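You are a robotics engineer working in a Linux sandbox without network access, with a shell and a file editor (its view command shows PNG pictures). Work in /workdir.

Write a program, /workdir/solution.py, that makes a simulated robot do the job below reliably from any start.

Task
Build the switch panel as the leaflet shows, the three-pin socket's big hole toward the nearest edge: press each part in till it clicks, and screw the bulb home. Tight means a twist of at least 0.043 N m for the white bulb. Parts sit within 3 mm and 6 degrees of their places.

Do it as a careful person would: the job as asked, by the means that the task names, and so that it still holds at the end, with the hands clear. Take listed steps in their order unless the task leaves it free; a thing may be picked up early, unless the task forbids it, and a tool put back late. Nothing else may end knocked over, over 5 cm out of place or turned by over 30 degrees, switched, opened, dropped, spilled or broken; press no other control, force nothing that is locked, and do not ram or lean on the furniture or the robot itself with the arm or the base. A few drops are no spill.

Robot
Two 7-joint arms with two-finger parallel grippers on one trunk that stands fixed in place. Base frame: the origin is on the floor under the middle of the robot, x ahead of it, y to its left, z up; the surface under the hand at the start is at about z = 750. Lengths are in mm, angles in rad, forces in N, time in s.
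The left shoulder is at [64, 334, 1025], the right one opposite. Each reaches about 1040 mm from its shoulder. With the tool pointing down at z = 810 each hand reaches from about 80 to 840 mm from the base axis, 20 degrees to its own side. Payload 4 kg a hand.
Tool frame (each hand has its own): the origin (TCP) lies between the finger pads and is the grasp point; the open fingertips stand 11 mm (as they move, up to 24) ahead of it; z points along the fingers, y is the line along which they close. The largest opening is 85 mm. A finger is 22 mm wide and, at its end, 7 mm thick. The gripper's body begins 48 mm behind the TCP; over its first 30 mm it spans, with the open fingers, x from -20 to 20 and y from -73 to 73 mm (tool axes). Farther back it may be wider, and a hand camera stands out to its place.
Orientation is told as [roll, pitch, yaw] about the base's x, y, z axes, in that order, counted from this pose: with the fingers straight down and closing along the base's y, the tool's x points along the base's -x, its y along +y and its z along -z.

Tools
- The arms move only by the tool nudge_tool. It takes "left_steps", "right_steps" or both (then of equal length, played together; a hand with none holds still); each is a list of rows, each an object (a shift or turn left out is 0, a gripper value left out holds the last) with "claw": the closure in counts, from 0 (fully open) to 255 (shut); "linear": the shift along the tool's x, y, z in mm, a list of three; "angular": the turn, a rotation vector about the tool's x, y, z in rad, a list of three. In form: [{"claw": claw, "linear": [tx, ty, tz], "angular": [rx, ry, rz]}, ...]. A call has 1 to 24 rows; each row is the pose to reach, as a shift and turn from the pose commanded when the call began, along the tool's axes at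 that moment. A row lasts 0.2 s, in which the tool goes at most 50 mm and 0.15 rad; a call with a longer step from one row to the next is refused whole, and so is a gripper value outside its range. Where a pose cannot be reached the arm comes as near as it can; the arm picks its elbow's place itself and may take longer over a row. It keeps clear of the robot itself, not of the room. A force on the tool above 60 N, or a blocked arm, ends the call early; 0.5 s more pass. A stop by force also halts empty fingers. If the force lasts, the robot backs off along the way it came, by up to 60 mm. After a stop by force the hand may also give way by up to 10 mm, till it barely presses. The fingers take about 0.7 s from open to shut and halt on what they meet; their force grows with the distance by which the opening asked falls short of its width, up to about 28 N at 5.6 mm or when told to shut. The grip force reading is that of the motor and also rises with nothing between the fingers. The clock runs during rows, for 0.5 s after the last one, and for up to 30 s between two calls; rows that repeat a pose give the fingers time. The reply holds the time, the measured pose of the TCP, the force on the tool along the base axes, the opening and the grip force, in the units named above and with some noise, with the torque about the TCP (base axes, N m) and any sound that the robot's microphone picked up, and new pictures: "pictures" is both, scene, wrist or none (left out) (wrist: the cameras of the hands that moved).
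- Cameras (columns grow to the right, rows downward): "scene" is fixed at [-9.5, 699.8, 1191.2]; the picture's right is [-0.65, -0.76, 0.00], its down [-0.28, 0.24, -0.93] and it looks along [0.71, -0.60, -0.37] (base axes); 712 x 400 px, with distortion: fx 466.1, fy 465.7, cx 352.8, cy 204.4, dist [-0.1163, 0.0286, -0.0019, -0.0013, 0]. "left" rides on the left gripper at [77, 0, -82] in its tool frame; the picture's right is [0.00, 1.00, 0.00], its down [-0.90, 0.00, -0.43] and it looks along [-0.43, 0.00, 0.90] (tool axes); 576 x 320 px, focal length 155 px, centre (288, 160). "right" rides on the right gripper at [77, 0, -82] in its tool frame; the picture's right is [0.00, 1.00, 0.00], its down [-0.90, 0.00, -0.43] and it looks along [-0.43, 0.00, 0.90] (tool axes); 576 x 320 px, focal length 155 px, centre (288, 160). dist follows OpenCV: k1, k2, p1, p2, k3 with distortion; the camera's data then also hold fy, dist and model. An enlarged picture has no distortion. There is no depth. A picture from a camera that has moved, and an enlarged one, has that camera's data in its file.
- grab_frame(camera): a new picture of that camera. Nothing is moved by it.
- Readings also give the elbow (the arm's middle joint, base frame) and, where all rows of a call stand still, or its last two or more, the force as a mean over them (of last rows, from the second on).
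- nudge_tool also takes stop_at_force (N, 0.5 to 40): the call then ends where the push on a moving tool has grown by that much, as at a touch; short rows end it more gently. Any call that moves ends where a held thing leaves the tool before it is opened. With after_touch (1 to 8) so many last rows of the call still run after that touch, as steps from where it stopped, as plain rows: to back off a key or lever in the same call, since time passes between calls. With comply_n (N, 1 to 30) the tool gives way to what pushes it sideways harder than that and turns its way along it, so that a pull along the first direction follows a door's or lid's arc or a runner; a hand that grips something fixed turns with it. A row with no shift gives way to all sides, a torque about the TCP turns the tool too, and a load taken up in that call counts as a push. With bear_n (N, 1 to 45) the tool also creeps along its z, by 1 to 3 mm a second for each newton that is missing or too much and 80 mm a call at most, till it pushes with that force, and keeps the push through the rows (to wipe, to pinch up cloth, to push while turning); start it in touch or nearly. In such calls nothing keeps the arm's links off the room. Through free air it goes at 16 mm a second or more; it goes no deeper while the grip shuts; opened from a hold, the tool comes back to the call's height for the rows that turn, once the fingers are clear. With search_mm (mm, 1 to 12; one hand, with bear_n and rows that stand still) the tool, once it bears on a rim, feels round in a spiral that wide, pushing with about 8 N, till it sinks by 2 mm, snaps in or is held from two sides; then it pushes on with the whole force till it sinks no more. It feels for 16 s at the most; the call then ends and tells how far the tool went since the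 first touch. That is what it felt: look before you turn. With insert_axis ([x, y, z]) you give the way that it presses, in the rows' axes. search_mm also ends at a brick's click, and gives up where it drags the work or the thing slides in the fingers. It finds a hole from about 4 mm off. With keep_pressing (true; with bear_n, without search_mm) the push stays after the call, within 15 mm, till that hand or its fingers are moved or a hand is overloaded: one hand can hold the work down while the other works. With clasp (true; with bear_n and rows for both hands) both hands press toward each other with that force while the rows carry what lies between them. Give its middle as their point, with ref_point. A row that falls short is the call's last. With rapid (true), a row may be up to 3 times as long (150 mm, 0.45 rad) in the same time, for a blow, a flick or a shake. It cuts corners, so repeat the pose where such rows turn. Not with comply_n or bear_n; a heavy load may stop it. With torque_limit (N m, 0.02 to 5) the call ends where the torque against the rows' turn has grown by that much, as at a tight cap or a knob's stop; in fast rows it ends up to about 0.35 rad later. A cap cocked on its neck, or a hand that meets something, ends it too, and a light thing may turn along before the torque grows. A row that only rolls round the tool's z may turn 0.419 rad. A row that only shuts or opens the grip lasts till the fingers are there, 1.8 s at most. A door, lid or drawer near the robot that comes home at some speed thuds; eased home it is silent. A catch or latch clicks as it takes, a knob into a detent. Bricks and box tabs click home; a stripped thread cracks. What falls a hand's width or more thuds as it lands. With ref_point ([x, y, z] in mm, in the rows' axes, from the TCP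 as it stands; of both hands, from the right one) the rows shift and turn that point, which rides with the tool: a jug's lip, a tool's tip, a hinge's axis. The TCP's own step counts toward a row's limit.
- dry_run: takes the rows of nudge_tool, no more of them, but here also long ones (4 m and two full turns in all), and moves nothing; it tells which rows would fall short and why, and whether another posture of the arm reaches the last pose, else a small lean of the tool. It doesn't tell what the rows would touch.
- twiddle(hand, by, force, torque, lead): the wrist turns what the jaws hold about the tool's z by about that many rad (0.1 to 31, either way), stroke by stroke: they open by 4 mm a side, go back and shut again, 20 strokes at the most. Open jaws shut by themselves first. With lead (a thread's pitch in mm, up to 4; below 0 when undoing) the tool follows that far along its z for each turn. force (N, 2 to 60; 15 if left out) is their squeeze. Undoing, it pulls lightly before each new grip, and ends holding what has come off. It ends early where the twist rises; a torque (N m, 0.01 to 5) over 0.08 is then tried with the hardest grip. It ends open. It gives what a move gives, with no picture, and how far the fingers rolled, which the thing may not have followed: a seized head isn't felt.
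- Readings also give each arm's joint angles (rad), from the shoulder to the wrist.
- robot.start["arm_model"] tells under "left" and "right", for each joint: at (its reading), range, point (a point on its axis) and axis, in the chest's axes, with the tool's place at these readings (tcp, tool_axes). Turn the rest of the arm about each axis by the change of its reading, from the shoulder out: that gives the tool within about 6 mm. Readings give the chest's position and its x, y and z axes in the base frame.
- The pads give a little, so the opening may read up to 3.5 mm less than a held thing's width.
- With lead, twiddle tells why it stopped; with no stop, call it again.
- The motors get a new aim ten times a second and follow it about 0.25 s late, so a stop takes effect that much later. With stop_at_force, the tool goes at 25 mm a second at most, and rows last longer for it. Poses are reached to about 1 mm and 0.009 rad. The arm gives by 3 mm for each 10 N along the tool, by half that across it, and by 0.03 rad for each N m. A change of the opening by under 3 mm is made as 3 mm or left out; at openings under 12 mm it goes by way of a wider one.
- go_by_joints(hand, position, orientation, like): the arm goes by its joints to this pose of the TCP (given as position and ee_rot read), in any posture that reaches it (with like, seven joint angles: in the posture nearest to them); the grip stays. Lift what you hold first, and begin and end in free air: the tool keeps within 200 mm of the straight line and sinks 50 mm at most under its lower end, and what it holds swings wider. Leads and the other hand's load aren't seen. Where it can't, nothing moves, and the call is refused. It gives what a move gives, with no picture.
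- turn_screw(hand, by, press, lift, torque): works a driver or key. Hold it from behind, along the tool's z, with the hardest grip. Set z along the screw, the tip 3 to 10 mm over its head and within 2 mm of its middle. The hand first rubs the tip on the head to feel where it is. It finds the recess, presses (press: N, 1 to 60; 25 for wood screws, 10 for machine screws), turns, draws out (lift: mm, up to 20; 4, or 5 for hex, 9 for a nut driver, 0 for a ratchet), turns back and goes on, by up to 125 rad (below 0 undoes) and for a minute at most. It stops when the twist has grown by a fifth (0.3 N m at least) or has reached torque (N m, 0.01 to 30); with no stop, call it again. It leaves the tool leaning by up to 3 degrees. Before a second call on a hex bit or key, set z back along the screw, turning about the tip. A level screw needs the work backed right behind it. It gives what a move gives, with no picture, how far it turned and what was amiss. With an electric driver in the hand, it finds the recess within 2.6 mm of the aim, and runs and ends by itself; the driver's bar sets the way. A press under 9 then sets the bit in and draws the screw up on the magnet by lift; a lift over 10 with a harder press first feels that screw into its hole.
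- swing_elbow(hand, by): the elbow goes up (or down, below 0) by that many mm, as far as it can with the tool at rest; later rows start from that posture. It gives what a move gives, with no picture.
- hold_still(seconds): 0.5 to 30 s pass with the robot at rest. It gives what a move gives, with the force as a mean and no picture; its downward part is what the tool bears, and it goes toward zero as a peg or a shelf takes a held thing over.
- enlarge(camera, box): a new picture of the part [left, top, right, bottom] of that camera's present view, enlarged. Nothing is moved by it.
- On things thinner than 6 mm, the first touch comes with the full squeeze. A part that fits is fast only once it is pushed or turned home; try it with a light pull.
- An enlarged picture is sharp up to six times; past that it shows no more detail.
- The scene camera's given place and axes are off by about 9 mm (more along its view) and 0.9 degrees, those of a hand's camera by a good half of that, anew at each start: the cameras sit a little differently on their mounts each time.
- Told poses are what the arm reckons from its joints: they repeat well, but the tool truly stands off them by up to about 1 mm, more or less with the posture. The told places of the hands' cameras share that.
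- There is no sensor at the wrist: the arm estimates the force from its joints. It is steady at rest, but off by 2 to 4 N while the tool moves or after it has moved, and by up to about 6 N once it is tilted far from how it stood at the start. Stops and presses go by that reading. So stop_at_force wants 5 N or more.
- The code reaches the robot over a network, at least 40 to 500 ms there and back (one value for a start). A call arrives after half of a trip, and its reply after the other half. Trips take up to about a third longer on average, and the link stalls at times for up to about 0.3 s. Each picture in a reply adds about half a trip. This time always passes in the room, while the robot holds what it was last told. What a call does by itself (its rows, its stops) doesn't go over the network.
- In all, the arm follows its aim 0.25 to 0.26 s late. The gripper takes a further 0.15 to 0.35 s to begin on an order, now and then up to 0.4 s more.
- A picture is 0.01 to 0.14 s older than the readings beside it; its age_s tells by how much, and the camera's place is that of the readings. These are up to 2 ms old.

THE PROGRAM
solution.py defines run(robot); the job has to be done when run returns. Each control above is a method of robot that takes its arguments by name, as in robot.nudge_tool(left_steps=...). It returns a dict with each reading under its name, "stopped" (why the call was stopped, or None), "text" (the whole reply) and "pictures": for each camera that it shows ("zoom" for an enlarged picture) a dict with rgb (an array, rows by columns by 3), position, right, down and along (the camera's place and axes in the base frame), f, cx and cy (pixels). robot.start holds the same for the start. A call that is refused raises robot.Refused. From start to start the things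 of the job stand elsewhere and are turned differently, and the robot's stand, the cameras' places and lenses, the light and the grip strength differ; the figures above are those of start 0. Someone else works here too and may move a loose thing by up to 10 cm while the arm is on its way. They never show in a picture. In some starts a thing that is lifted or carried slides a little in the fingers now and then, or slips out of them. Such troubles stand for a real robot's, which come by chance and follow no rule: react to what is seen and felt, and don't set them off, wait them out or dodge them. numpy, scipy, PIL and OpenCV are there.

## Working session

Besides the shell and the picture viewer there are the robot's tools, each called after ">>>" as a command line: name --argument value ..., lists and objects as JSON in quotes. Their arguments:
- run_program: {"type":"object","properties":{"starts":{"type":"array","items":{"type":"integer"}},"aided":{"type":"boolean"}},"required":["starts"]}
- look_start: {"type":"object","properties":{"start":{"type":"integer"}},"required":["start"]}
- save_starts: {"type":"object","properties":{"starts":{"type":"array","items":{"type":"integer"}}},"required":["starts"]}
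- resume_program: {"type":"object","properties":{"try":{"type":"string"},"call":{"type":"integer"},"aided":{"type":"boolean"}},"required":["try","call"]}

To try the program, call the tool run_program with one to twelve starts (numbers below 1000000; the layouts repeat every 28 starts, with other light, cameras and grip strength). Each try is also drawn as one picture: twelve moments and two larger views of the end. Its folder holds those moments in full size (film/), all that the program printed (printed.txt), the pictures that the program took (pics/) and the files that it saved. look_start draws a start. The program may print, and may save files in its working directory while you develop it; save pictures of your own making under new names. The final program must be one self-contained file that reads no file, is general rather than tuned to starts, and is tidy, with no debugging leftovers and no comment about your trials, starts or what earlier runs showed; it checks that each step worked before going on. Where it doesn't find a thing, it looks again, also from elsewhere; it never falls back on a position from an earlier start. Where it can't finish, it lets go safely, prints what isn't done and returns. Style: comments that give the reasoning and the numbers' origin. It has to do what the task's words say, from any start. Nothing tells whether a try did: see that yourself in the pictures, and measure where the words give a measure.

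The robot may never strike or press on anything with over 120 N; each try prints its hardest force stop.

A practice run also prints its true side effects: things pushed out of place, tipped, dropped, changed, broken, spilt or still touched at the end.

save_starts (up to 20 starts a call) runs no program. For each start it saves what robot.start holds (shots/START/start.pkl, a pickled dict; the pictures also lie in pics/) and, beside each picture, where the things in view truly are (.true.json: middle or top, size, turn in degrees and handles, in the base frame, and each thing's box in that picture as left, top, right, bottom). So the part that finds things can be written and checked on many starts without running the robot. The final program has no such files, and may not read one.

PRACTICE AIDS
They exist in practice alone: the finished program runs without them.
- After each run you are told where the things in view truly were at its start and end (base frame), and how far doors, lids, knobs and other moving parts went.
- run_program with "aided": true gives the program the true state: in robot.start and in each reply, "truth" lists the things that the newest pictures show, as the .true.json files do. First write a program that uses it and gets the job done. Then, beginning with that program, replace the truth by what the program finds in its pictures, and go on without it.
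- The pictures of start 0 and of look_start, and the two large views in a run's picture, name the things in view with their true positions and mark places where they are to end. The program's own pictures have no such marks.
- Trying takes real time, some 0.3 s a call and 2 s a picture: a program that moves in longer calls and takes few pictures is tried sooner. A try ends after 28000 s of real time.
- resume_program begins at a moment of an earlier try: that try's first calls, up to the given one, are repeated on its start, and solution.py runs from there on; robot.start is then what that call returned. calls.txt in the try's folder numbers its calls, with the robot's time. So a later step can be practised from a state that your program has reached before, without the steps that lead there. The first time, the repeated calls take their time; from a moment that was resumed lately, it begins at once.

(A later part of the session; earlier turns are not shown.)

View /workdir/view/b.png

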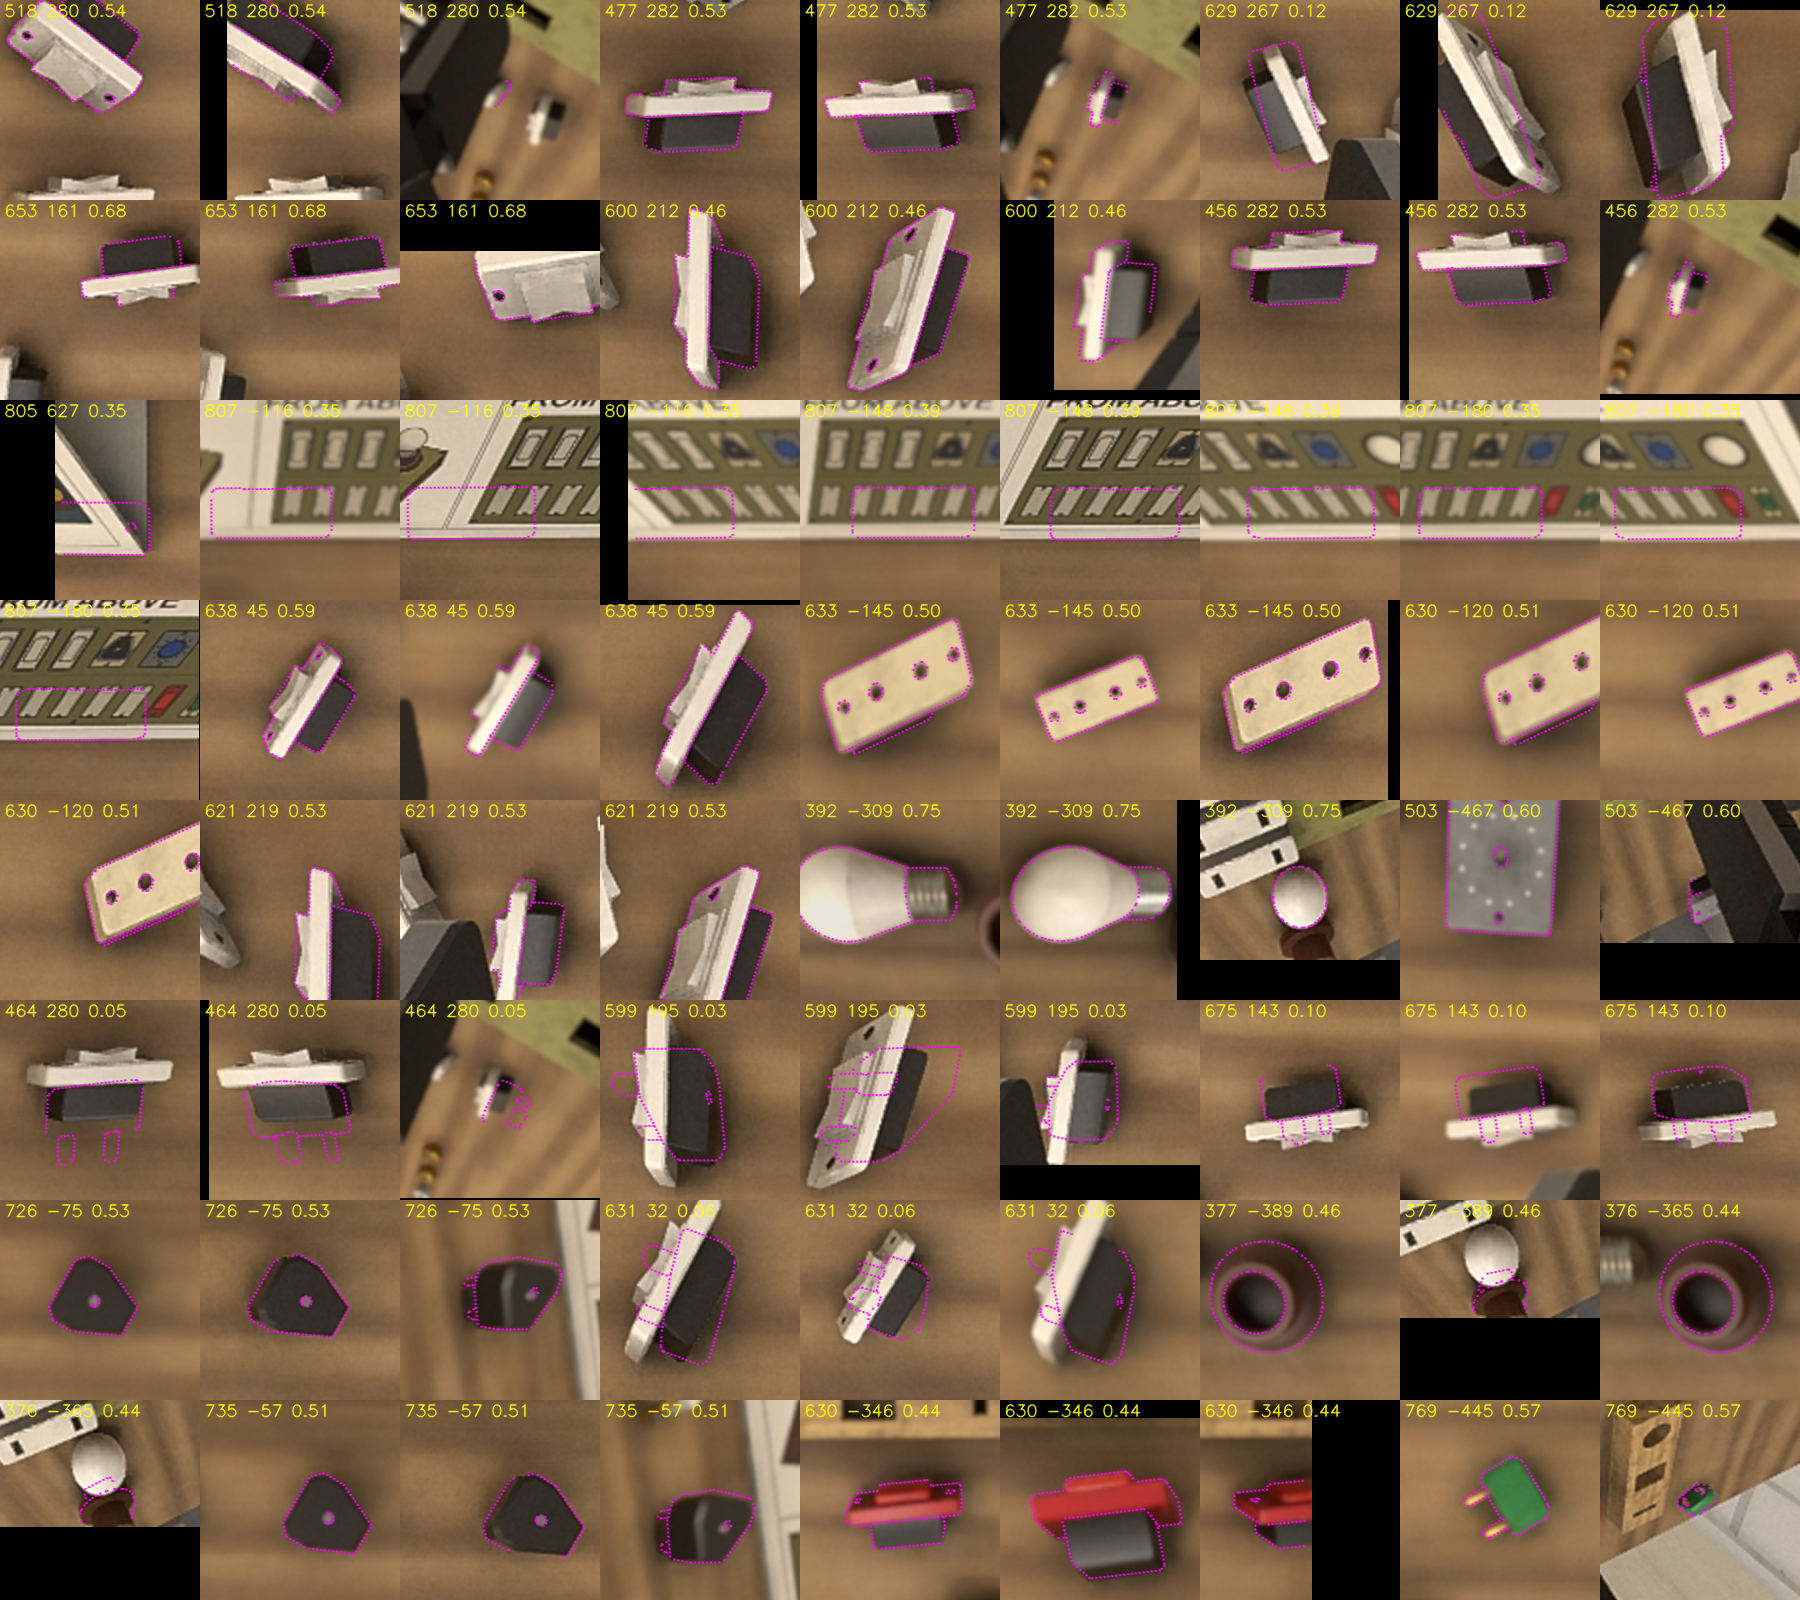

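```bash
cd /workdir && ls . src dev runs && wc -l src/* && cat src/10_geom.py src/20_models.py
```

```text
.:
dev
pics
runs
shots
solution.py
src
start0
view

dev:
base.py
d1.py
d2.py
e1.py
e2.py
e3.py
e4.py
found0.pkl
found19.pkl
found27.pkl
found7.pkl
g19.pkl
k.py
lib.py
log19.pkl
log19b.pkl
m1.py
m2.py
m3.py
m4.py
meas.py
mk.sh
mont.py
mount19.pkl
pal0.py
pm.py
rect.py
show.py
summ.py
summ.txt
summ2.py
train.py
xb.py

runs:
003_start0
004_start0
005_start0
006_start19
007_start19
008_start19
010_start19
011_start0
011_start19
011_start27
011_start7

src:
10_geom.py
20_models.py
25_colours.py
30_vision.py
35_find.py
40_kin.py
  167 src/10_geom.py
  184 src/20_models.py
   31 src/25_colours.py
  228 src/30_vision.py
  187 src/35_find.py
   95 src/40_kin.py
  892 total
from collections import namedtuple
from functools import lru_cache
from itertools import chain, product

import cv2
import numpy as np
from scipy import ndimage
from scipy.spatial import ConvexHull
from scipy.spatial.transform import Rotation

# ----------------------------------------------------------------------------------------------
# Poses: 4 x 4 matrices, in mm
# ----------------------------------------------------------------------------------------------

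X, Y, Z = np.eye(3)


def pose(place=(0, 0, 0), axes=None):
    T = np.eye(4)
    T[:3, 3] = place
    if axes is not None:
        T[:3, :3] = axes
    return T


def turn(vector):
    """The pose that turns by a rotation vector."""
    return pose(axes=cv2.Rodrigues(np.array(vector, float))[0])


def twist(six):
    """The pose made of a shift (first three) and a rotation vector (last three)."""
    return pose(six[:3]) @ turn(six[3:])


def untwist(T):
    return np.r_[T[:3, 3], Rotation.from_matrix(T[:3, :3]).as_rotvec()]


def inverse(T):
    out = np.zeros_like(T)
    out[..., :3, :3] = np.swapaxes(T[..., :3, :3], -1, -2)
    out[..., :3, 3] = -np.einsum("...ij,...j->...i", out[..., :3, :3], T[..., :3, 3])
    out[..., 3, 3] = 1
    return out


def apply(T, points):
    return np.asarray(points, float) @ T[:3, :3].T + T[:3, 3]


def shifted(T, by):
    """T moved by a vector of the base frame."""
    out = T.copy()
    out[..., :3, 3] += by
    return out


def unit(v):
    return v / np.maximum(np.linalg.norm(v, axis=-1, keepdims=True), 1e-9)


def angle_between(a, b):
    return np.arccos(np.clip(np.sum(unit(a) * unit(b), axis=-1), -1, 1))


def gap(A, B):
    """Distance (mm) and angle (rad) between two poses."""
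    six = untwist(inverse(A) @ B)
    return np.linalg.norm(six[:3]), np.linalg.norm(six[3:])


# ----------------------------------------------------------------------------------------------
# Shapes: every thing is a few convex solids, each of one colour
# ----------------------------------------------------------------------------------------------

class Solid:
    """The convex hull of some points. A mark is a film on a face: a hole or a screw head. Of a
    sunk mark (a cut-out) only the near rim is sharp, as one sees the lit wall under the far one."""

    def __init__(self, points, colour, mark=False, sunk=False):
        hull = ConvexHull(points)
        self.colour, self.mark, self.sunk = colour, mark, sunk
        self.points = hull.points[hull.vertices]
        self.low, self.high = self.points.min(0), self.points.max(0)
        self.centre = (self.low + self.high) / 2
        self.radius = np.linalg.norm(self.points - self.centre, axis=1).max()
        self.planes, face = np.unique(hull.equations.round(5) + 0.0, axis=0, return_inverse=True)
        edges = np.array([(*np.delete(hull.simplices[i], k), face[i], face[j])
                          for i, others in enumerate(hull.neighbors)
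                          for k, j in enumerate(others) if i < j and face[i] != face[j]])
        self.ends, self.sides = hull.points[edges[:, :2]], edges[:, 2:]

    def depth(self, origin, rays):
        """How far each unit ray goes from origin till it meets the solid (inf if it misses)."""
        out = np.full(len(rays), np.inf)
        to_centre = self.centre - origin
        near = np.flatnonzero(to_centre @ to_centre - (rays @ to_centre) ** 2 <= self.radius ** 2)
        if len(near):
            slope = rays[near] @ self.planes[:, :3].T
            slope[slope == 0] = 1e-12
            t = -(self.planes[:, :3] @ origin + self.planes[:, 3]) / slope
            enter = np.where(slope < 0, t, -np.inf).max(1)
            hit = (enter < np.where(slope > 0, t, np.inf).min(1)) & (enter > 0)
            out[near[hit]] = enter[hit]
        return out

    def outline(self, eye):
        """The edges that bound the solid as seen from eye."""
        facing = self.planes[:, :3] @ eye + self.planes[:, 3] > 0
        ends = self.ends[facing[self.sides[:, 0]] != facing[self.sides[:, 1]]]
        if self.sunk:
            middle = ends.mean(1)
            ends = ends[np.sum((middle - self.centre)[:, :2] * (eye - middle)[:, :2], axis=1) > 0]
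        return ends


def oblong(width, length, radius=0.0, at=(0, 0)):
    """The outline of a rectangle with round corners; a circle if the radius is half of both."""
    steps = 1 if radius <= 0 else 4 if radius < 4 else 7 if radius < 12 else 11
    a = np.linspace(0, np.pi / 2, steps)
    corner = np.c_[width / 2 - radius * (1 - np.cos(a)), length / 2 - radius * (1 - np.sin(a))]
    return np.concatenate([corner * s for s in ((1, 1), (-1, 1), (-1, -1), (1, -1))]) + at


def ring(outline, z):
    return np.c_[outline, np.full(len(outline), z)]


def slab(colour, width, length, z0, z1, radius=0.0, bevel=(0, 0), at=(0, 0), **kind):
    """An upright prism with round corners whose lower and upper rims are bevelled."""
    levels = ((z0, bevel[0]), (z0 + bevel[0], 0), (z1 - bevel[1], 0), (z1, bevel[1]))
    return Solid(np.concatenate([ring(oblong(width - 2 * b, length - 2 * b, max(radius - b, 0), at), z)
                                 for z, b in levels]), colour, **kind)


def rod(colour, diameter, z0, z1, bevel=(0, 0), at=(0, 0), **kind):
    return slab(colour, diameter, diameter, z0, z1, diameter / 2, bevel, at, **kind)


def lathe(colour, profile, at=(0, 0)):
    """A solid of revolution from (z, diameter) pairs."""
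    return Solid(np.concatenate([ring(oblong(d, d, d / 2, at), z) for z, d in profile]), colour)


def spot(colour, diameter, z, at=(0, 0)):
    return rod(colour, diameter, z, z + 0.05, at=at, mark=True)


def cut_out(width, length, z, at):
    return slab("dark", width, length, z, z + 0.05, at=at, mark=True, sunk=True)


def cast(scene, eye, rays):
    """For rays from eye into a scene of (solids, pose) pairs: the depth of the first hit, the number
    of the pair that is hit there (-1 if none) and the number of its colour."""
    depth = np.full(len(rays), np.inf)
    body, colour = np.full(len(rays), -1), np.full(len(rays), -1)
    for number, (solids, T) in enumerate(scene):
        origin, local = apply(inverse(T), eye), rays @ T[:3, :3]
        for solid in solids:
            d = solid.depth(origin, local)
            nearer = d < depth
            if nearer.any():
                depth[nearer], body[nearer], colour[nearer] = d[nearer], number, COLOURS.index(solid.colour)
    return depth, body, colour


# ----------------------------------------------------------------------------------------------
# The kit and the gripper. All sizes were measured in the hand cameras' pictures.
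# ----------------------------------------------------------------------------------------------

PAD = 11.0          # half a finger's width
TABLE = 750.0       # the level of the top, as the task tells it
PANEL_HEIGHT = 42.0


def tip(opening):
    """How far the fingertips stand ahead of the TCP: they swing on links 57.5 mm long."""
    return np.sqrt(57.5 ** 2 - (opening / 2 - 5.7) ** 2) - 33


def claw(opening):
    """The closure in counts that gives this opening."""
    return int(np.interp(opening, [0, 28.1, 58.1, 85.2], [228, 170, 80, 0]))


def gripper_boxes(opening):
    """Boxes (low corner, high corner) round the fingers, and round the rest of the hand, in the tool's frame."""
    half, t = opening / 2, tip(opening)
    finger = [((-PAD, half, t - 38), (PAD, half + 7.5, t)), ((-PAD, half, t - 45), (PAD, half + 14, t - 8))]
    links = [((-15, half, t - 62), (15, half + 34, t - 44)), ((-20, 15, -100), (20, 75, -52))]
    finger, links = ([box for low, high in boxes for box in (
        (low, high), ((low[0], -high[1], low[2]), (high[0], -low[1], high[2])))] for boxes in (finger, links))
    palm, wrist = ((-20, -40, -100), (20, 40, -48)), ((-38, -38, -340), (38, 38, -97))
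    fittings = [((62, -15, -122), (92, 15, -85)), ((-58, -15, -128), (-36, 15, -83)), ((35, -46, -176), (79, 46, -137))]
    return np.array(finger, float), np.array(links + [palm, wrist] + fittings, float)


def box_points(low, high, spacing):
    """Points on a box's faces."""
    grid = np.stack(np.meshgrid(*(np.linspace(a, b, 1 + int(np.ceil((b - a) / spacing))) for a, b in zip(low, high))), -1)
    return grid[np.any((grid == low) | (grid == high), axis=-1)]


@lru_cache(None)
def gripper_points(opening):
    fingers, rest = gripper_boxes(opening)
    return (np.concatenate([box_points(*box, 11) for box in fingers]).astype(np.float32),
            np.concatenate([box_points(*box, 27) for box in rest]).astype(np.float32))


@lru_cache(None)
def gripper_solids(opening):
    """The parts of the hand that its own camera sees: fingers, links and palm."""
    fingers, rest = gripper_boxes(opening)
    return [Solid(box_points(low - 0.5, high + 0.5, 200), "dark") for low, high in (*fingers, *rest[:5])]


def grips(centre, closing, width, depths, leans, floor=-np.inf, cost=0.0):
    """Ways to hold a part at centre with the fingers closing along one direction: the tool leans about
    that line (degrees from the part's -z, or from its -x), with the camera on either side, and the tips
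    reach some depths past the centre. No finger may go under the part's level floor."""
    closing = np.array(closing, float)
    for lean, depth, side in product(np.radians(leans), depths, (1, -1)):
        along = apply(turn(closing * lean), -X if closing[2] else -Z)
        axes = np.array([np.cross(side * closing, along), side * closing, along]).T
        lowest = centre[2] + depth * along[2] - PAD * abs(axes[2, 0])
        if lowest >= floor:
            yield Grip(pose(centre + along * (depth - tip(width)), axes), width, lowest,
                       cost + 0.08 * (max(depths) - depth))


def round_grips(z, width, depths, leans, floor=-np.inf, cost=0.0, turns=range(0, 180, 15)):
    for a in np.radians(turns):
        yield from grips((0, 0, z), (-np.sin(a), np.cos(a), 0), width, depths, leans, floor, cost)


def resting(solids, up):
    """The pose of a part on a top at level 0, with this direction of it upward."""
    axis = np.cross(up, Z) if up[0] or up[1] else Y
    T = turn(unit(axis) * angle_between(np.array(up, float), Z))
    points = apply(T, np.concatenate([solid.points for solid in solids]))
    return shifted(T, -np.r_[(points.min(0) + points.max(0))[:2] / 2, points[:, 2].min()])


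Grip = namedtuple("Grip", "pose width lowest cost")


class Kind:
    """A kind of part. Its origin is the middle of the face that it is seated on, with z out of the panel
    and y along its length. It looks the same after 1 / turns of a turn, and goes depth mm into its place.
    It can be set down with one of the directions steady upward, and may also have fallen on one of other.
    presses are (level, direction, opening) for the fingertips that push it home."""

    def __init__(self, name, solids, turns, depth, steady, other, holds, presses):
        self.name, self.solids, self.turns, self.depth = name, solids, turns, depth
        self.colour = solids[0].colour
        self.points = np.concatenate([solid.points for solid in solids])
        self.middle = (self.points.min(0) + self.points.max(0)) / 2
        self.steady = [resting(solids, up) for up in steady]
        self.rests = self.steady + [resting(solids, up) for up in other]
        self.grips = list(chain(*holds))
        # A leaning finger presses with its corner, so that is what goes over the part's middle.
        self.presses = [Grip(shifted(g.pose, np.sign(round(g.pose[2, 0], 3)) * PAD * g.pose[:3, 0]), opening, level, 0.0)
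                        for level, direction, opening in presses
                        for g in grips((0, 0, level), direction, opening, [0], range(-50, 51, 10))]


ANY, FROM_ABOVE, ACROSS = range(0, 360, 10), range(-40, 41, 10), (*range(-40, 41, 10), *range(140, 221, 10))


def module(name, colour, width, body, fittings, turns=2, top=8.0):
    """A plate 57 mm long with two screws, on a dark body that snaps into the panel. On its side it rests
    on the plate's edge and the body's."""
    solids = [slab(colour, width, 57, 0, 8, 2.7, (0.8, 0.8)), slab("dark", *body, -16, 0, 1, (2, 0)),
              *(spot("dark", 4.5, 8.2, (0, y)) for y in (-23.5, 23.5)), *fittings]
    side, end = (1, 0, (width - body[0]) / 28), (0, 1, (57 - body[1]) / 28)
    holds = [grips((0, 0, 4), Y, 57, (3.2, 6), ANY), grips((0, 0, 4), X, width, (1, 3.2, 6), ANY, cost=0.1)]
    presses = [(8, Y, 36), (top, X, 0) if width < 45 else (8, X, 24)]
    if width < 45:
        holds.append(grips((0, 0, top / 2 - 8), Z, top + 16, [3], ACROSS, cost=0.6))
    ends = [end] if turns == 2 else [end, (0, -1, end[2]), (-1, 0, side[2])]
    return Kind(name, solids, turns, 16, [Z, side], [-Z, *ends], holds, presses)


def pin(diameter, at):
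    return lathe("brass", [(-13, 0.3 * diameter), (-13 + 0.15 * diameter, 0.72 * diameter),
                           (-13 + diameter / 2, diameter), (0, diameter)], at)


def black_body():
    def rim(z, inset):
        half = np.array([(8, 20), (18, -2), (18, -13), (13, -18)]) - inset * np.array([(.7, 1), (1, .2), (1, -.4), (.4, -1)])
        return ring(np.r_[half, half * (-1, 1)], z)
    return Solid(np.r_[rim(0, 1.2), rim(1.2, 0), rim(18.5, 0), rim(21, 2.5)], "dark")


SMALL_PINS, BIG_PIN = ((-9.5, -8), (9.5, -8)), (0, 11)
SWITCH = module("white switch", "white", 24, (18.5, 35.4), [slab("white", 14, 25, 8, 13.8)], top=13.5)
LAMP = module("red indicator", "red", 24, (18.5, 35.4), [slab("red", 16, 27, 8, 13, 2, (0, 1))], top=13)
TWO_PIN = module("two-pin socket", "beige", 24, (18.5, 35.4), [spot("dark", 5.7, 8, (0, y)) for y in (-9.5, 9.5)])
THREE_PIN = module("three-pin socket", "beige", 40, (33.8, 39.8),
                   [spot("dark", 7.6, 8, BIG_PIN), *(spot("dark", 5.6, 8, at) for at in SMALL_PINS)], turns=1)
REGULATOR = module("fan regulator", "grey", 48, (39.7, 39.7), [rod("steel", 5.6, 8, 19, (0, 1))])
FUSE = Kind("fuse", [slab("white", 24, 60, 0, 9, 3, (1.6, 1.6)), slab("white", 16.5, 38, 9, 23, 4.4, (1.7, 1.7)),
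                     *(slab("brass", 15, 4.3, -11, 0, 0, (1.4, 0), (0, y)) for y in (-20, 20))],
            2, 11, [Z, X], [-Z, (1, 0, -0.27)],
            [grips((0, 0, 4.5), Y, 60, (3.5, 6), ANY), grips((0, 0, 17), X, 16.5, (2, 5), FROM_ABOVE, 10, 0.2),
             grips((0, 0, 11.5), Z, 23, [3], ACROSS, cost=0.8)], [(23, X, 0), (23, Y, 0)])
HOLDER = Kind("batten holder", [rod("brown", 54, 0, 9, (1, 1)), slab("dark", 29.2, 29.2, -16, 0, 1, (2, 0)),
                                rod("brown", 38, 9, 28, (0, 1)), spot("dark", 29, 28)],
              4, 16, [Z], [-Z, (1, 0, -0.42), (1, 0, 0.8)],
              [round_grips(19, 38, (2, 6), FROM_ABOVE, 10), round_grips(4.5, 54, [5], range(50, 311, 20), cost=0.5)],
              [(28, X, 25), (28, Y, 25)])
KNOB = Kind("blue knob", [rod("blue", 28, 0, 17, (0.3, 2.3))], 24, 9, [Z, X], [-Z],
            [round_grips(8, 28, [3], FROM_ABOVE), round_grips(8, 28, [3], range(50, 311, 20), turns=[0, 90])],
            [(17, X, 0), (17, Y, 0)])
GREEN_PLUG = Kind("green plug", [slab("green", 18, 36, 0, 22, 9, (2.6, 2.6)), pin(4.9, (0, -9.5)), pin(4.9, (0, 9.5))],
                  2, 13, [X], [Z, -Z],
                  [grips((0, 0, 11), Y, 36, (2, 5), ANY), grips((0, 0, 11), X, 18, [5], ANY),
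                   round_grips(11, 35, [2], ACROSS + tuple(range(50, 140, 10)) + tuple(range(230, 320, 10)),
                               cost=0.6, turns=[-18, 18])], [(22, X, 0), (22, Y, 0)])
BLACK_PLUG = Kind("black plug", [black_body(), spot("white", 5, 21.2), pin(7, BIG_PIN), *(pin(4.9, at) for at in SMALL_PINS)],
                  1, 13, [Z, Y], [-Z, X, -X, (0.91, -0.41, 0), (-0.91, -0.41, 0)],
                  [grips((0, 1, 11), Y, 38, [5], ANY), grips((0, -5, 11), X, 36, [5], ANY, cost=0.1)],
                  [(21, X, 0), (21, Y, 0)])
BULB_MIDDLE = 51.0   # from the tip of its cap to the middle of its ball
BULB = Kind("bulb", [lathe("white", [(20.7, 25.7)] + [(BULB_MIDDLE + 22.5 * np.sin(a), 45 * np.cos(a))
                                                      for a in np.radians(np.arange(-30, 90, 10))]),
                     lathe("steel", [(0, 14), (3, 25.6), (20.7, 25.6)])],
            24, 10, [(1, 0, 0.21)], [], [round_grips(BULB_MIDDLE, 45, [9], ANY)], [])

# The leaflet's steps in their order: each part with its place in the panel's frame, whose origin is the
# middle of the top. The big hole of the three-pin socket is its +y, toward the near long edge.
UPPER_ROW, LOWER_ROW = 42, -46
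STEPS = [[(FUSE, (x, UPPER_ROW, 13)) for x in (-146, -104, -62)],
         [(THREE_PIN, (-10, UPPER_ROW, 0))],
         [(HOLDER, (126, UPPER_ROW, 0)), (REGULATOR, (52, UPPER_ROW, 0))],
         [(SWITCH, (x, LOWER_ROW, 0)) for x in range(-145, 56, 40)],
         [(TWO_PIN, (140, LOWER_ROW, 0)), (LAMP, (95, LOWER_ROW, 0))],
         [(KNOB, (52, UPPER_ROW, 9))],
         [(GREEN_PLUG, (140, LOWER_ROW, 8)), (BLACK_PLUG, (-10, UPPER_ROW, 8))],
         [(BULB, (126, UPPER_ROW, 18))]]
KIT = [kind for step in STEPS for kind, _ in step]
CUT_OUTS = {SWITCH: (19.4, 36.2), LAMP: (19.4, 36.2), TWO_PIN: (19.4, 36.2), THREE_PIN: (34.6, 40.6),
            REGULATOR: (40.5, 40.5), HOLDER: (30, 30)}
PANEL = [slab("olive", 340, 180, -7, 0, 1), slab("brown", 340, 180, -PANEL_HEIGHT, -7, 1),
         *(cut_out(*CUT_OUTS[kind], 0, at[:2]) for kind, at in chain(*STEPS) if kind in CUT_OUTS),
         *(slab("white", 27.8, 65.8, 0, 13, 3, (0, 1), at[:2]) for _, at in STEPS[0]),
         *(slab("dark", 16.1, 5.2, 13, 13.05, at=(at[0], at[1] + y), mark=True) for _, at in STEPS[0] for y in (-20, 20))]
```

```bash
cd /workdir && cat src/25_colours.py src/30_vision.py
```

```text
# ----------------------------------------------------------------------------------------------
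# Colours
# ----------------------------------------------------------------------------------------------

COLOURS = ["wood", "olive", "white", "beige", "grey", "steel", "dark", "brown", "red", "green", "blue", "brass"]
WOOD, OLIVE = (136, 106, 72), (148, 135, 81)
# The mean and the spread of each colour's tones, lit and in shade, measured in pictures that were
# balanced to give the table the colour WOOD. The spreads are widened for other cameras and light.
PALETTE = [("wood", (0.245, -0.345, 4.68), (0.025, 0.04, 0.2)), ("wood", (0.23, -0.31, 4.25), (0.03, 0.05, 0.3)),
           ("olive", (0.09, -0.46, 4.9), (0.025, 0.055, 0.2)),
           ("white", (0.07, -0.115, 5.32), (0.025, 0.035, 0.16)), ("white", (0.105, -0.155, 4.9), (0.03, 0.045, 0.22)),
           ("beige", (0.105, -0.24, 5.33), (0.02, 0.035, 0.14)), ("beige", (0.14, -0.28, 4.95), (0.025, 0.04, 0.2)),
           ("grey", (0.06, -0.065, 4.88), (0.025, 0.03, 0.18)), ("steel", (0.11, -0.17, 4.7), (0.05, 0.07, 0.35)),
           ("dark", (0.1, -0.11, 4.0), (0.035, 0.04, 0.2)), ("dark", (0.16, -0.17, 3.4), (0.08, 0.08, 0.35)),
           ("brown", (0.45, -0.42, 3.8), (0.07, 0.08, 0.3)), ("brown", (0.38, -0.27, 4.1), (0.06, 0.06, 0.25)),
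           ("red", (1.1, -0.12, 3.95), (0.2, 0.12, 0.3)), ("green", (-0.6, -0.57, 4.7), (0.16, 0.1, 0.3)),
           ("blue", (-0.3, 0.46, 4.45), (0.12, 0.12, 0.3)), ("brass", (0.32, -0.85, 4.6), (0.08, 0.2, 0.35))]


def likenesses():
    """How far a pixel taken for one colour (columns) counts as another (rows): shade and the light that
    the table throws back make the pale ones alike, and the dark ones."""
    table = np.eye(len(COLOURS), dtype=np.float32)
    for names, share in ((("white", "beige", "grey", "steel"), 0.7), (("dark", "brown"), 0.7)):
        for a, b in product(names, repeat=2):
            table[COLOURS.index(a), COLOURS.index(b)] = 1 if a == b else share
    return table


ALIKE = likenesses()
# ----------------------------------------------------------------------------------------------
# Pictures: colours, and fitting a shape's outline to them
# ----------------------------------------------------------------------------------------------

def tones(rgb):
    """Log red/green, log blue/green and log green: shade and exposure change only the last.
    The 8 keeps the grain of black pixels from looking like colour."""
    v = np.log(np.asarray(rgb, np.float32) + 8)
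    return np.stack([v[..., 0] - v[..., 1], v[..., 2] - v[..., 1], v[..., 1]], -1)


def colour_odds(rgb):
    """For balanced colours, the probability of each of COLOURS (last axis)."""
    t = tones(rgb)
    flat = t.reshape(-1, 3)
    out = np.zeros((len(flat), len(COLOURS)), np.float32)
    for name, mean, spread in PALETTE:
        d = (flat - np.float32(mean)) / np.float32(spread)
        # Student's t rather than a Gaussian, for glints and for mixed pixels along edges.
        out[:, COLOURS.index(name)] += (1 + np.einsum("ij,ij->i", d, d) / 7) ** -5 / np.prod(spread)
    out += 1e-9
    return (out / out.sum(1, keepdims=True)).reshape(*t.shape[:-1], -1)


def exposure(rgb):
    """The factor that gives the wood and the olive in a picture their usual brightness: the cameras set
    their exposure anew for each picture."""
    off = tones(rgb[::5, ::5].reshape(-1, 1, 3)) - tones([WOOD, OLIVE])
    alike = np.hypot(off[..., 0] / 0.07, off[..., 1] / 0.13) < 1
    return np.exp(-np.median(off[..., 2][alike])) if alike.sum() > 200 else 1.0


def camera_pose(picture):
    axes = np.array([picture[k] for k in ("right", "down", "along")], float).T
    return pose(picture["position"], Rotation.from_matrix(axes).as_matrix())


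def at_pixels(image, uv):
    at = np.clip(uv, 0, np.array(image.shape[1::-1]) - 1).astype(int)
    return image[at[..., 1], at[..., 0]]


class View:
    """A picture of a hand's camera. told is the camera's pose by the arm's reckoning, mount the correction
    of it, and lens its told pose in the tool's frame. gains take out the camera's colour cast; if they are
    not known yet, the middle of the table gives them. Pixel (0, 0) has its middle at 0.5, 0.5."""

    def __init__(self, picture, gains, lens, mount, opening):
        self.told = camera_pose(picture)
        self.tool = self.told @ inverse(lens)
        self.f, self.centre = picture["f"], np.array([picture["cx"], picture["cy"]])
        self.size = np.array(picture["rgb"].shape[1::-1])
        self.fingers = [(gripper_solids(round(opening)), self.tool)]
        self._odds = None
        self.remount(mount)
        if gains is None:
            table = ground_grid((600, 0), 90, 5.0, TABLE)[:, 45:-45]
            wood = at_pixels(picture["rgb"], self.project(table[self.shows(table)])) + 1.0
            gains = WOOD / np.median(wood / wood[:, 1:2], axis=0) / WOOD[1]
        self.gains = gains
        self.rgb = picture["rgb"] * np.float32(gains * exposure(picture["rgb"] * gains))

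    def remount(self, mount):
        self.camera = self.told @ mount
        self.eye, self._hidden = self.camera[:3, 3], None

    def project(self, points):
        c = (points - self.eye) @ self.camera[:3, :3]
        return self.centre + self.f * c[..., :2] / np.maximum(c[..., 2:], 1e-3)

    def rays(self, uv):
        return unit(np.concatenate([(uv - self.centre) / self.f, np.ones_like(uv[..., :1])], -1)) @ self.camera[:3, :3].T

    def on_level(self, uv, z):
        rays = self.rays(np.asarray(uv, float))
        return self.eye + rays * (z - self.eye[2]) / np.minimum(rays[..., 2:], -1e-3)

    def inside(self, uv, margin=1.0):
        return np.all((uv > margin) & (uv < self.size - margin), axis=-1)

    def pixel(self, point):
        """The size in mm of a pixel at this point."""
        return max((point - self.eye) @ self.camera[:3, 2], 1.0) / self.f

    def odds(self):
        if self._odds is None:
            self._odds = colour_odds(cv2.GaussianBlur(self.rgb, (0, 0), 0.7)).astype(np.float16)
        return self._odds

    def expected(self, things):
        """The numbers of the colours that some things would show in this picture, and -1 elsewhere."""
        canvas = np.full(self.size[::-1], -1, np.int16)
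        for solids, T in things:
            paint(canvas, solids, T, self.eye, lambda points: self.project(points) - 0.5,
                  lambda solid: COLOURS.index(solid.colour))
        return canvas

    def hidden(self):
        """Where the hand is in the way."""
        if self._hidden is None:
            self._hidden = self.expected(self.fingers) >= 0
        return self._hidden

    def shows(self, points):
        uv = self.project(points)
        return self.inside(uv) & ~at_pixels(self.hidden(), uv)

    def odds_at(self, points):
        """The colours' odds at some points, and whether the picture shows these."""
        return at_pixels(self.odds(), self.project(points)).astype(np.float32), self.shows(points)

    def colours(self, uv):
        """Colours at a two-dimensional array of pixel positions."""
        at = (uv - 0.5).astype(np.float32)
        return cv2.remap(self.rgb, at[..., 0], at[..., 1], cv2.INTER_LINEAR, borderMode=cv2.BORDER_REPLICATE)


def outline_samples(view, solids, T, others, count=260):
    """Points along the visible outlines of a thing at pose T where two colours meet: the points, the
    outward normals in the picture, the colours inside and outside (-1: unknown), the solids' numbers."""
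    eye = apply(inverse(T), view.eye)
    lines = [solid.outline(eye) for solid in solids]
    owner = np.repeat(np.arange(len(solids)), [len(line) for line in lines])
    ends = apply(T, np.concatenate(lines))
    ahead = (ends - view.eye) @ view.camera[:3, 2]
    ends, owner = ends[ahead.min(1) > 15], owner[ahead.min(1) > 15]
    flat = view.project(ends)
    length = np.linalg.norm(flat[:, 1] - flat[:, 0], axis=1)
    # Lines that run far out of the picture would use up all the samples.
    shown = np.mean([view.inside(flat[:, 0] * s + flat[:, 1] * (1 - s)) for s in (0.1, 0.3, 0.5, 0.7, 0.9)], axis=0)
    length = np.where(shown > 0, np.minimum(length, 3000), 0)
    total = np.cumsum(length)
    if not len(total) or total[-1] < 10:
        return None
    spacing = max(2.0, length @ shown / count)
    along = np.arange(spacing / 2, total[-1], spacing)
    line = np.searchsorted(total, along)
    share = ((total[line] - along) / length[line])[:, None]
    points, owner = ends[line, 0] * share + ends[line, 1] * (1 - share), owner[line]
    uv = view.project(points)
    normal = unit(flat[line, 1] - flat[line, 0])[:, ::-1] * (1, -1)
    middles = view.project(apply(T, [solid.centre for solid in solids]))
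    normal *= np.sign(np.sum(normal * (uv - middles[owner]), axis=1))[:, None]
    keep = view.inside(uv, 3)
    points, owner, uv, normal = points[keep], owner[keep], uv[keep], normal[keep]
    # What lies just inside and just outside each point tells whether it is hidden or has no contrast.
    scene = [(solids, T)] + list(others) + view.fingers
    depth, body, colour = (a.reshape(3, -1) for a in cast(
        scene, view.eye, view.rays(np.concatenate([uv - 0.7 * normal, uv + 0.7 * normal, uv + 2.5 * normal]))))
    own = np.array([COLOURS.index(solid.colour) for solid in solids])[owner]
    distance = np.linalg.norm(points - view.eye, axis=1)
    keep = (body[0] == 0) & (colour[0] == own) & (colour[1] != own) & (colour[2] != own)
    keep &= np.all((body[1:] <= 0) | (depth[1:] > distance - 1), axis=0)
    keep &= depth[0] > distance - 12
    if keep.sum() < 4:
        return None
    return points[keep], normal[keep], own[keep], colour[1][keep], owner[keep]


def find_edges(view, uv, normal, inner, outer, reach):
    """Along each normal, within reach pixels, the step from the inner colour to the outer one:
    its offset and how sure it is (0 to 1)."""
    step = max(1.0, reach / 8)
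    n, side = int(np.ceil(reach / step)), 3
    offsets = np.arange(-n - side, n + side + 1) * step
    line = uv[:, None] + normal[:, None] * offsets[:, None]
    across = (normal[:, ::-1] * (1, -1))[:, None]
    rgb = sum(view.colours(line + k * across) for k in (-1, 0, 1)) / 3
    odds = colour_odds(rgb)
    rows = np.arange(len(uv))
    like_inner = np.einsum("ijk,ik->ij", odds, ALIKE[inner])
    middle = np.arange(side, side + 2 * n + 1)
    before = np.maximum(like_inner[:, middle - 2], like_inner[:, middle - 3])
    after = np.minimum(like_inner[:, middle + 2], like_inner[:, middle + 3])
    slope = np.linalg.norm(rgb[:, 2:] - rgb[:, :-2], axis=2)
    slope = np.pad(slope, ((0, 0), (1, 1)))
    strength = slope[:, middle] / (slope[:, middle] + 25)
    sure = strength * (0.05 + 0.95 * before) * (0.1 + 0.9 * (1 - after))
    peak = (slope[:, middle] >= slope[:, middle - 1]) & (slope[:, middle] >= slope[:, middle + 1])
    best = np.argmax(sure * peak * (1 - 0.4 * (offsets[middle] / (n * step)) ** 2), axis=1)
    a, b, c = (slope[rows, middle[best] + k] for k in (-1, 0, 1))
    fraction = np.clip(0.5 * (c - a) / np.maximum(2 * b - a - c, 1e-6), -0.5, 0.5)
    return offsets[middle[best]] + step * fraction, (sure * peak)[rows, best]


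def edge_equations(view, solids, T, others, reach, count=260):
    """The linear equations that the picture sets for a twist of the thing in base axes about its
    origin: rows (px per mm and per rad), offsets (px) and weights."""
    samples = outline_samples(view, solids, T, others, count)
    if samples is None:
        return np.zeros((0, 6)), np.zeros(0), np.zeros(0)
    points, normal, inner, outer, _ = samples
    uv = view.project(points)
    offset, sure = find_edges(view, uv, normal, inner, outer, reach)
    depth = (points - view.eye) @ view.camera[:3, 2]
    push = np.c_[normal * view.f, -np.sum(normal * (uv - view.centre), axis=1)] / depth[:, None] @ view.camera[:3, :3].T
    return np.c_[push, np.cross(points - T[:3, 3], push)], offset, sure


def robust_solve(rows, offset, sure, stiffness, pull, scale):
    """Least squares with a prior (stiffness, pulling to pull) that gives stray edges ever less weight."""
    step = np.zeros(rows.shape[1])
    for width in (4 * scale, 2 * scale, scale, scale):
        w = sure / (1 + ((offset - rows @ step) / width) ** 2) / max(width, 1.0) ** 2
        step = np.linalg.solve((rows.T * w) @ rows + stiffness, (rows.T * w) @ offset + stiffness @ pull)
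    return step


def fit(views, solids, T, others=(), sigma=(20,) * 3 + (0.5,) * 3, axes=np.eye(3), reach=3.0, count=260):
    """Move a thing from pose T till its outlines lie on the pictures' edges. sigma tells how far T may
    be off (mm and rad, along axes), and reach (mm) how far to look at first. Gives the pose and the
    share of the outline that was found."""
    start = T
    frame = np.kron(np.eye(2), axes)
    # Neighbouring samples share their errors, so the prior counts as if there were a tenth as many.
    stiffness = 10 * frame @ np.diag(np.array(sigma, float) ** -2) @ frame.T
    first = max(reach / np.mean([view.pixel(T[:3, 3]) for view in views]), 3.0)
    plan = list(np.geomspace(first, 3.0, 2 + int(1.5 * np.log2(first / 3))))
    for pixels in plan + [3.0]:
        rows, offset, sure = (np.concatenate(a) for a in zip(*(
            edge_equations(view, solids, T, others, pixels, count) for view in views)))
        if len(rows) < 12:
            return T, 0.0
        back = np.r_[start[:3, 3] - T[:3, 3], Rotation.from_matrix(start[:3, :3] @ T[:3, :3].T).as_rotvec()]
        step = robust_solve(rows, offset, sure, stiffness, back, max(0.6, pixels / 6))
        T = pose(T[:3, 3] + step[:3], turn(step[3:])[:3, :3] @ T[:3, :3])
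    return T, float(np.mean((np.abs(offset - rows @ step) < 1.5) & (sure > 0.12)))
```

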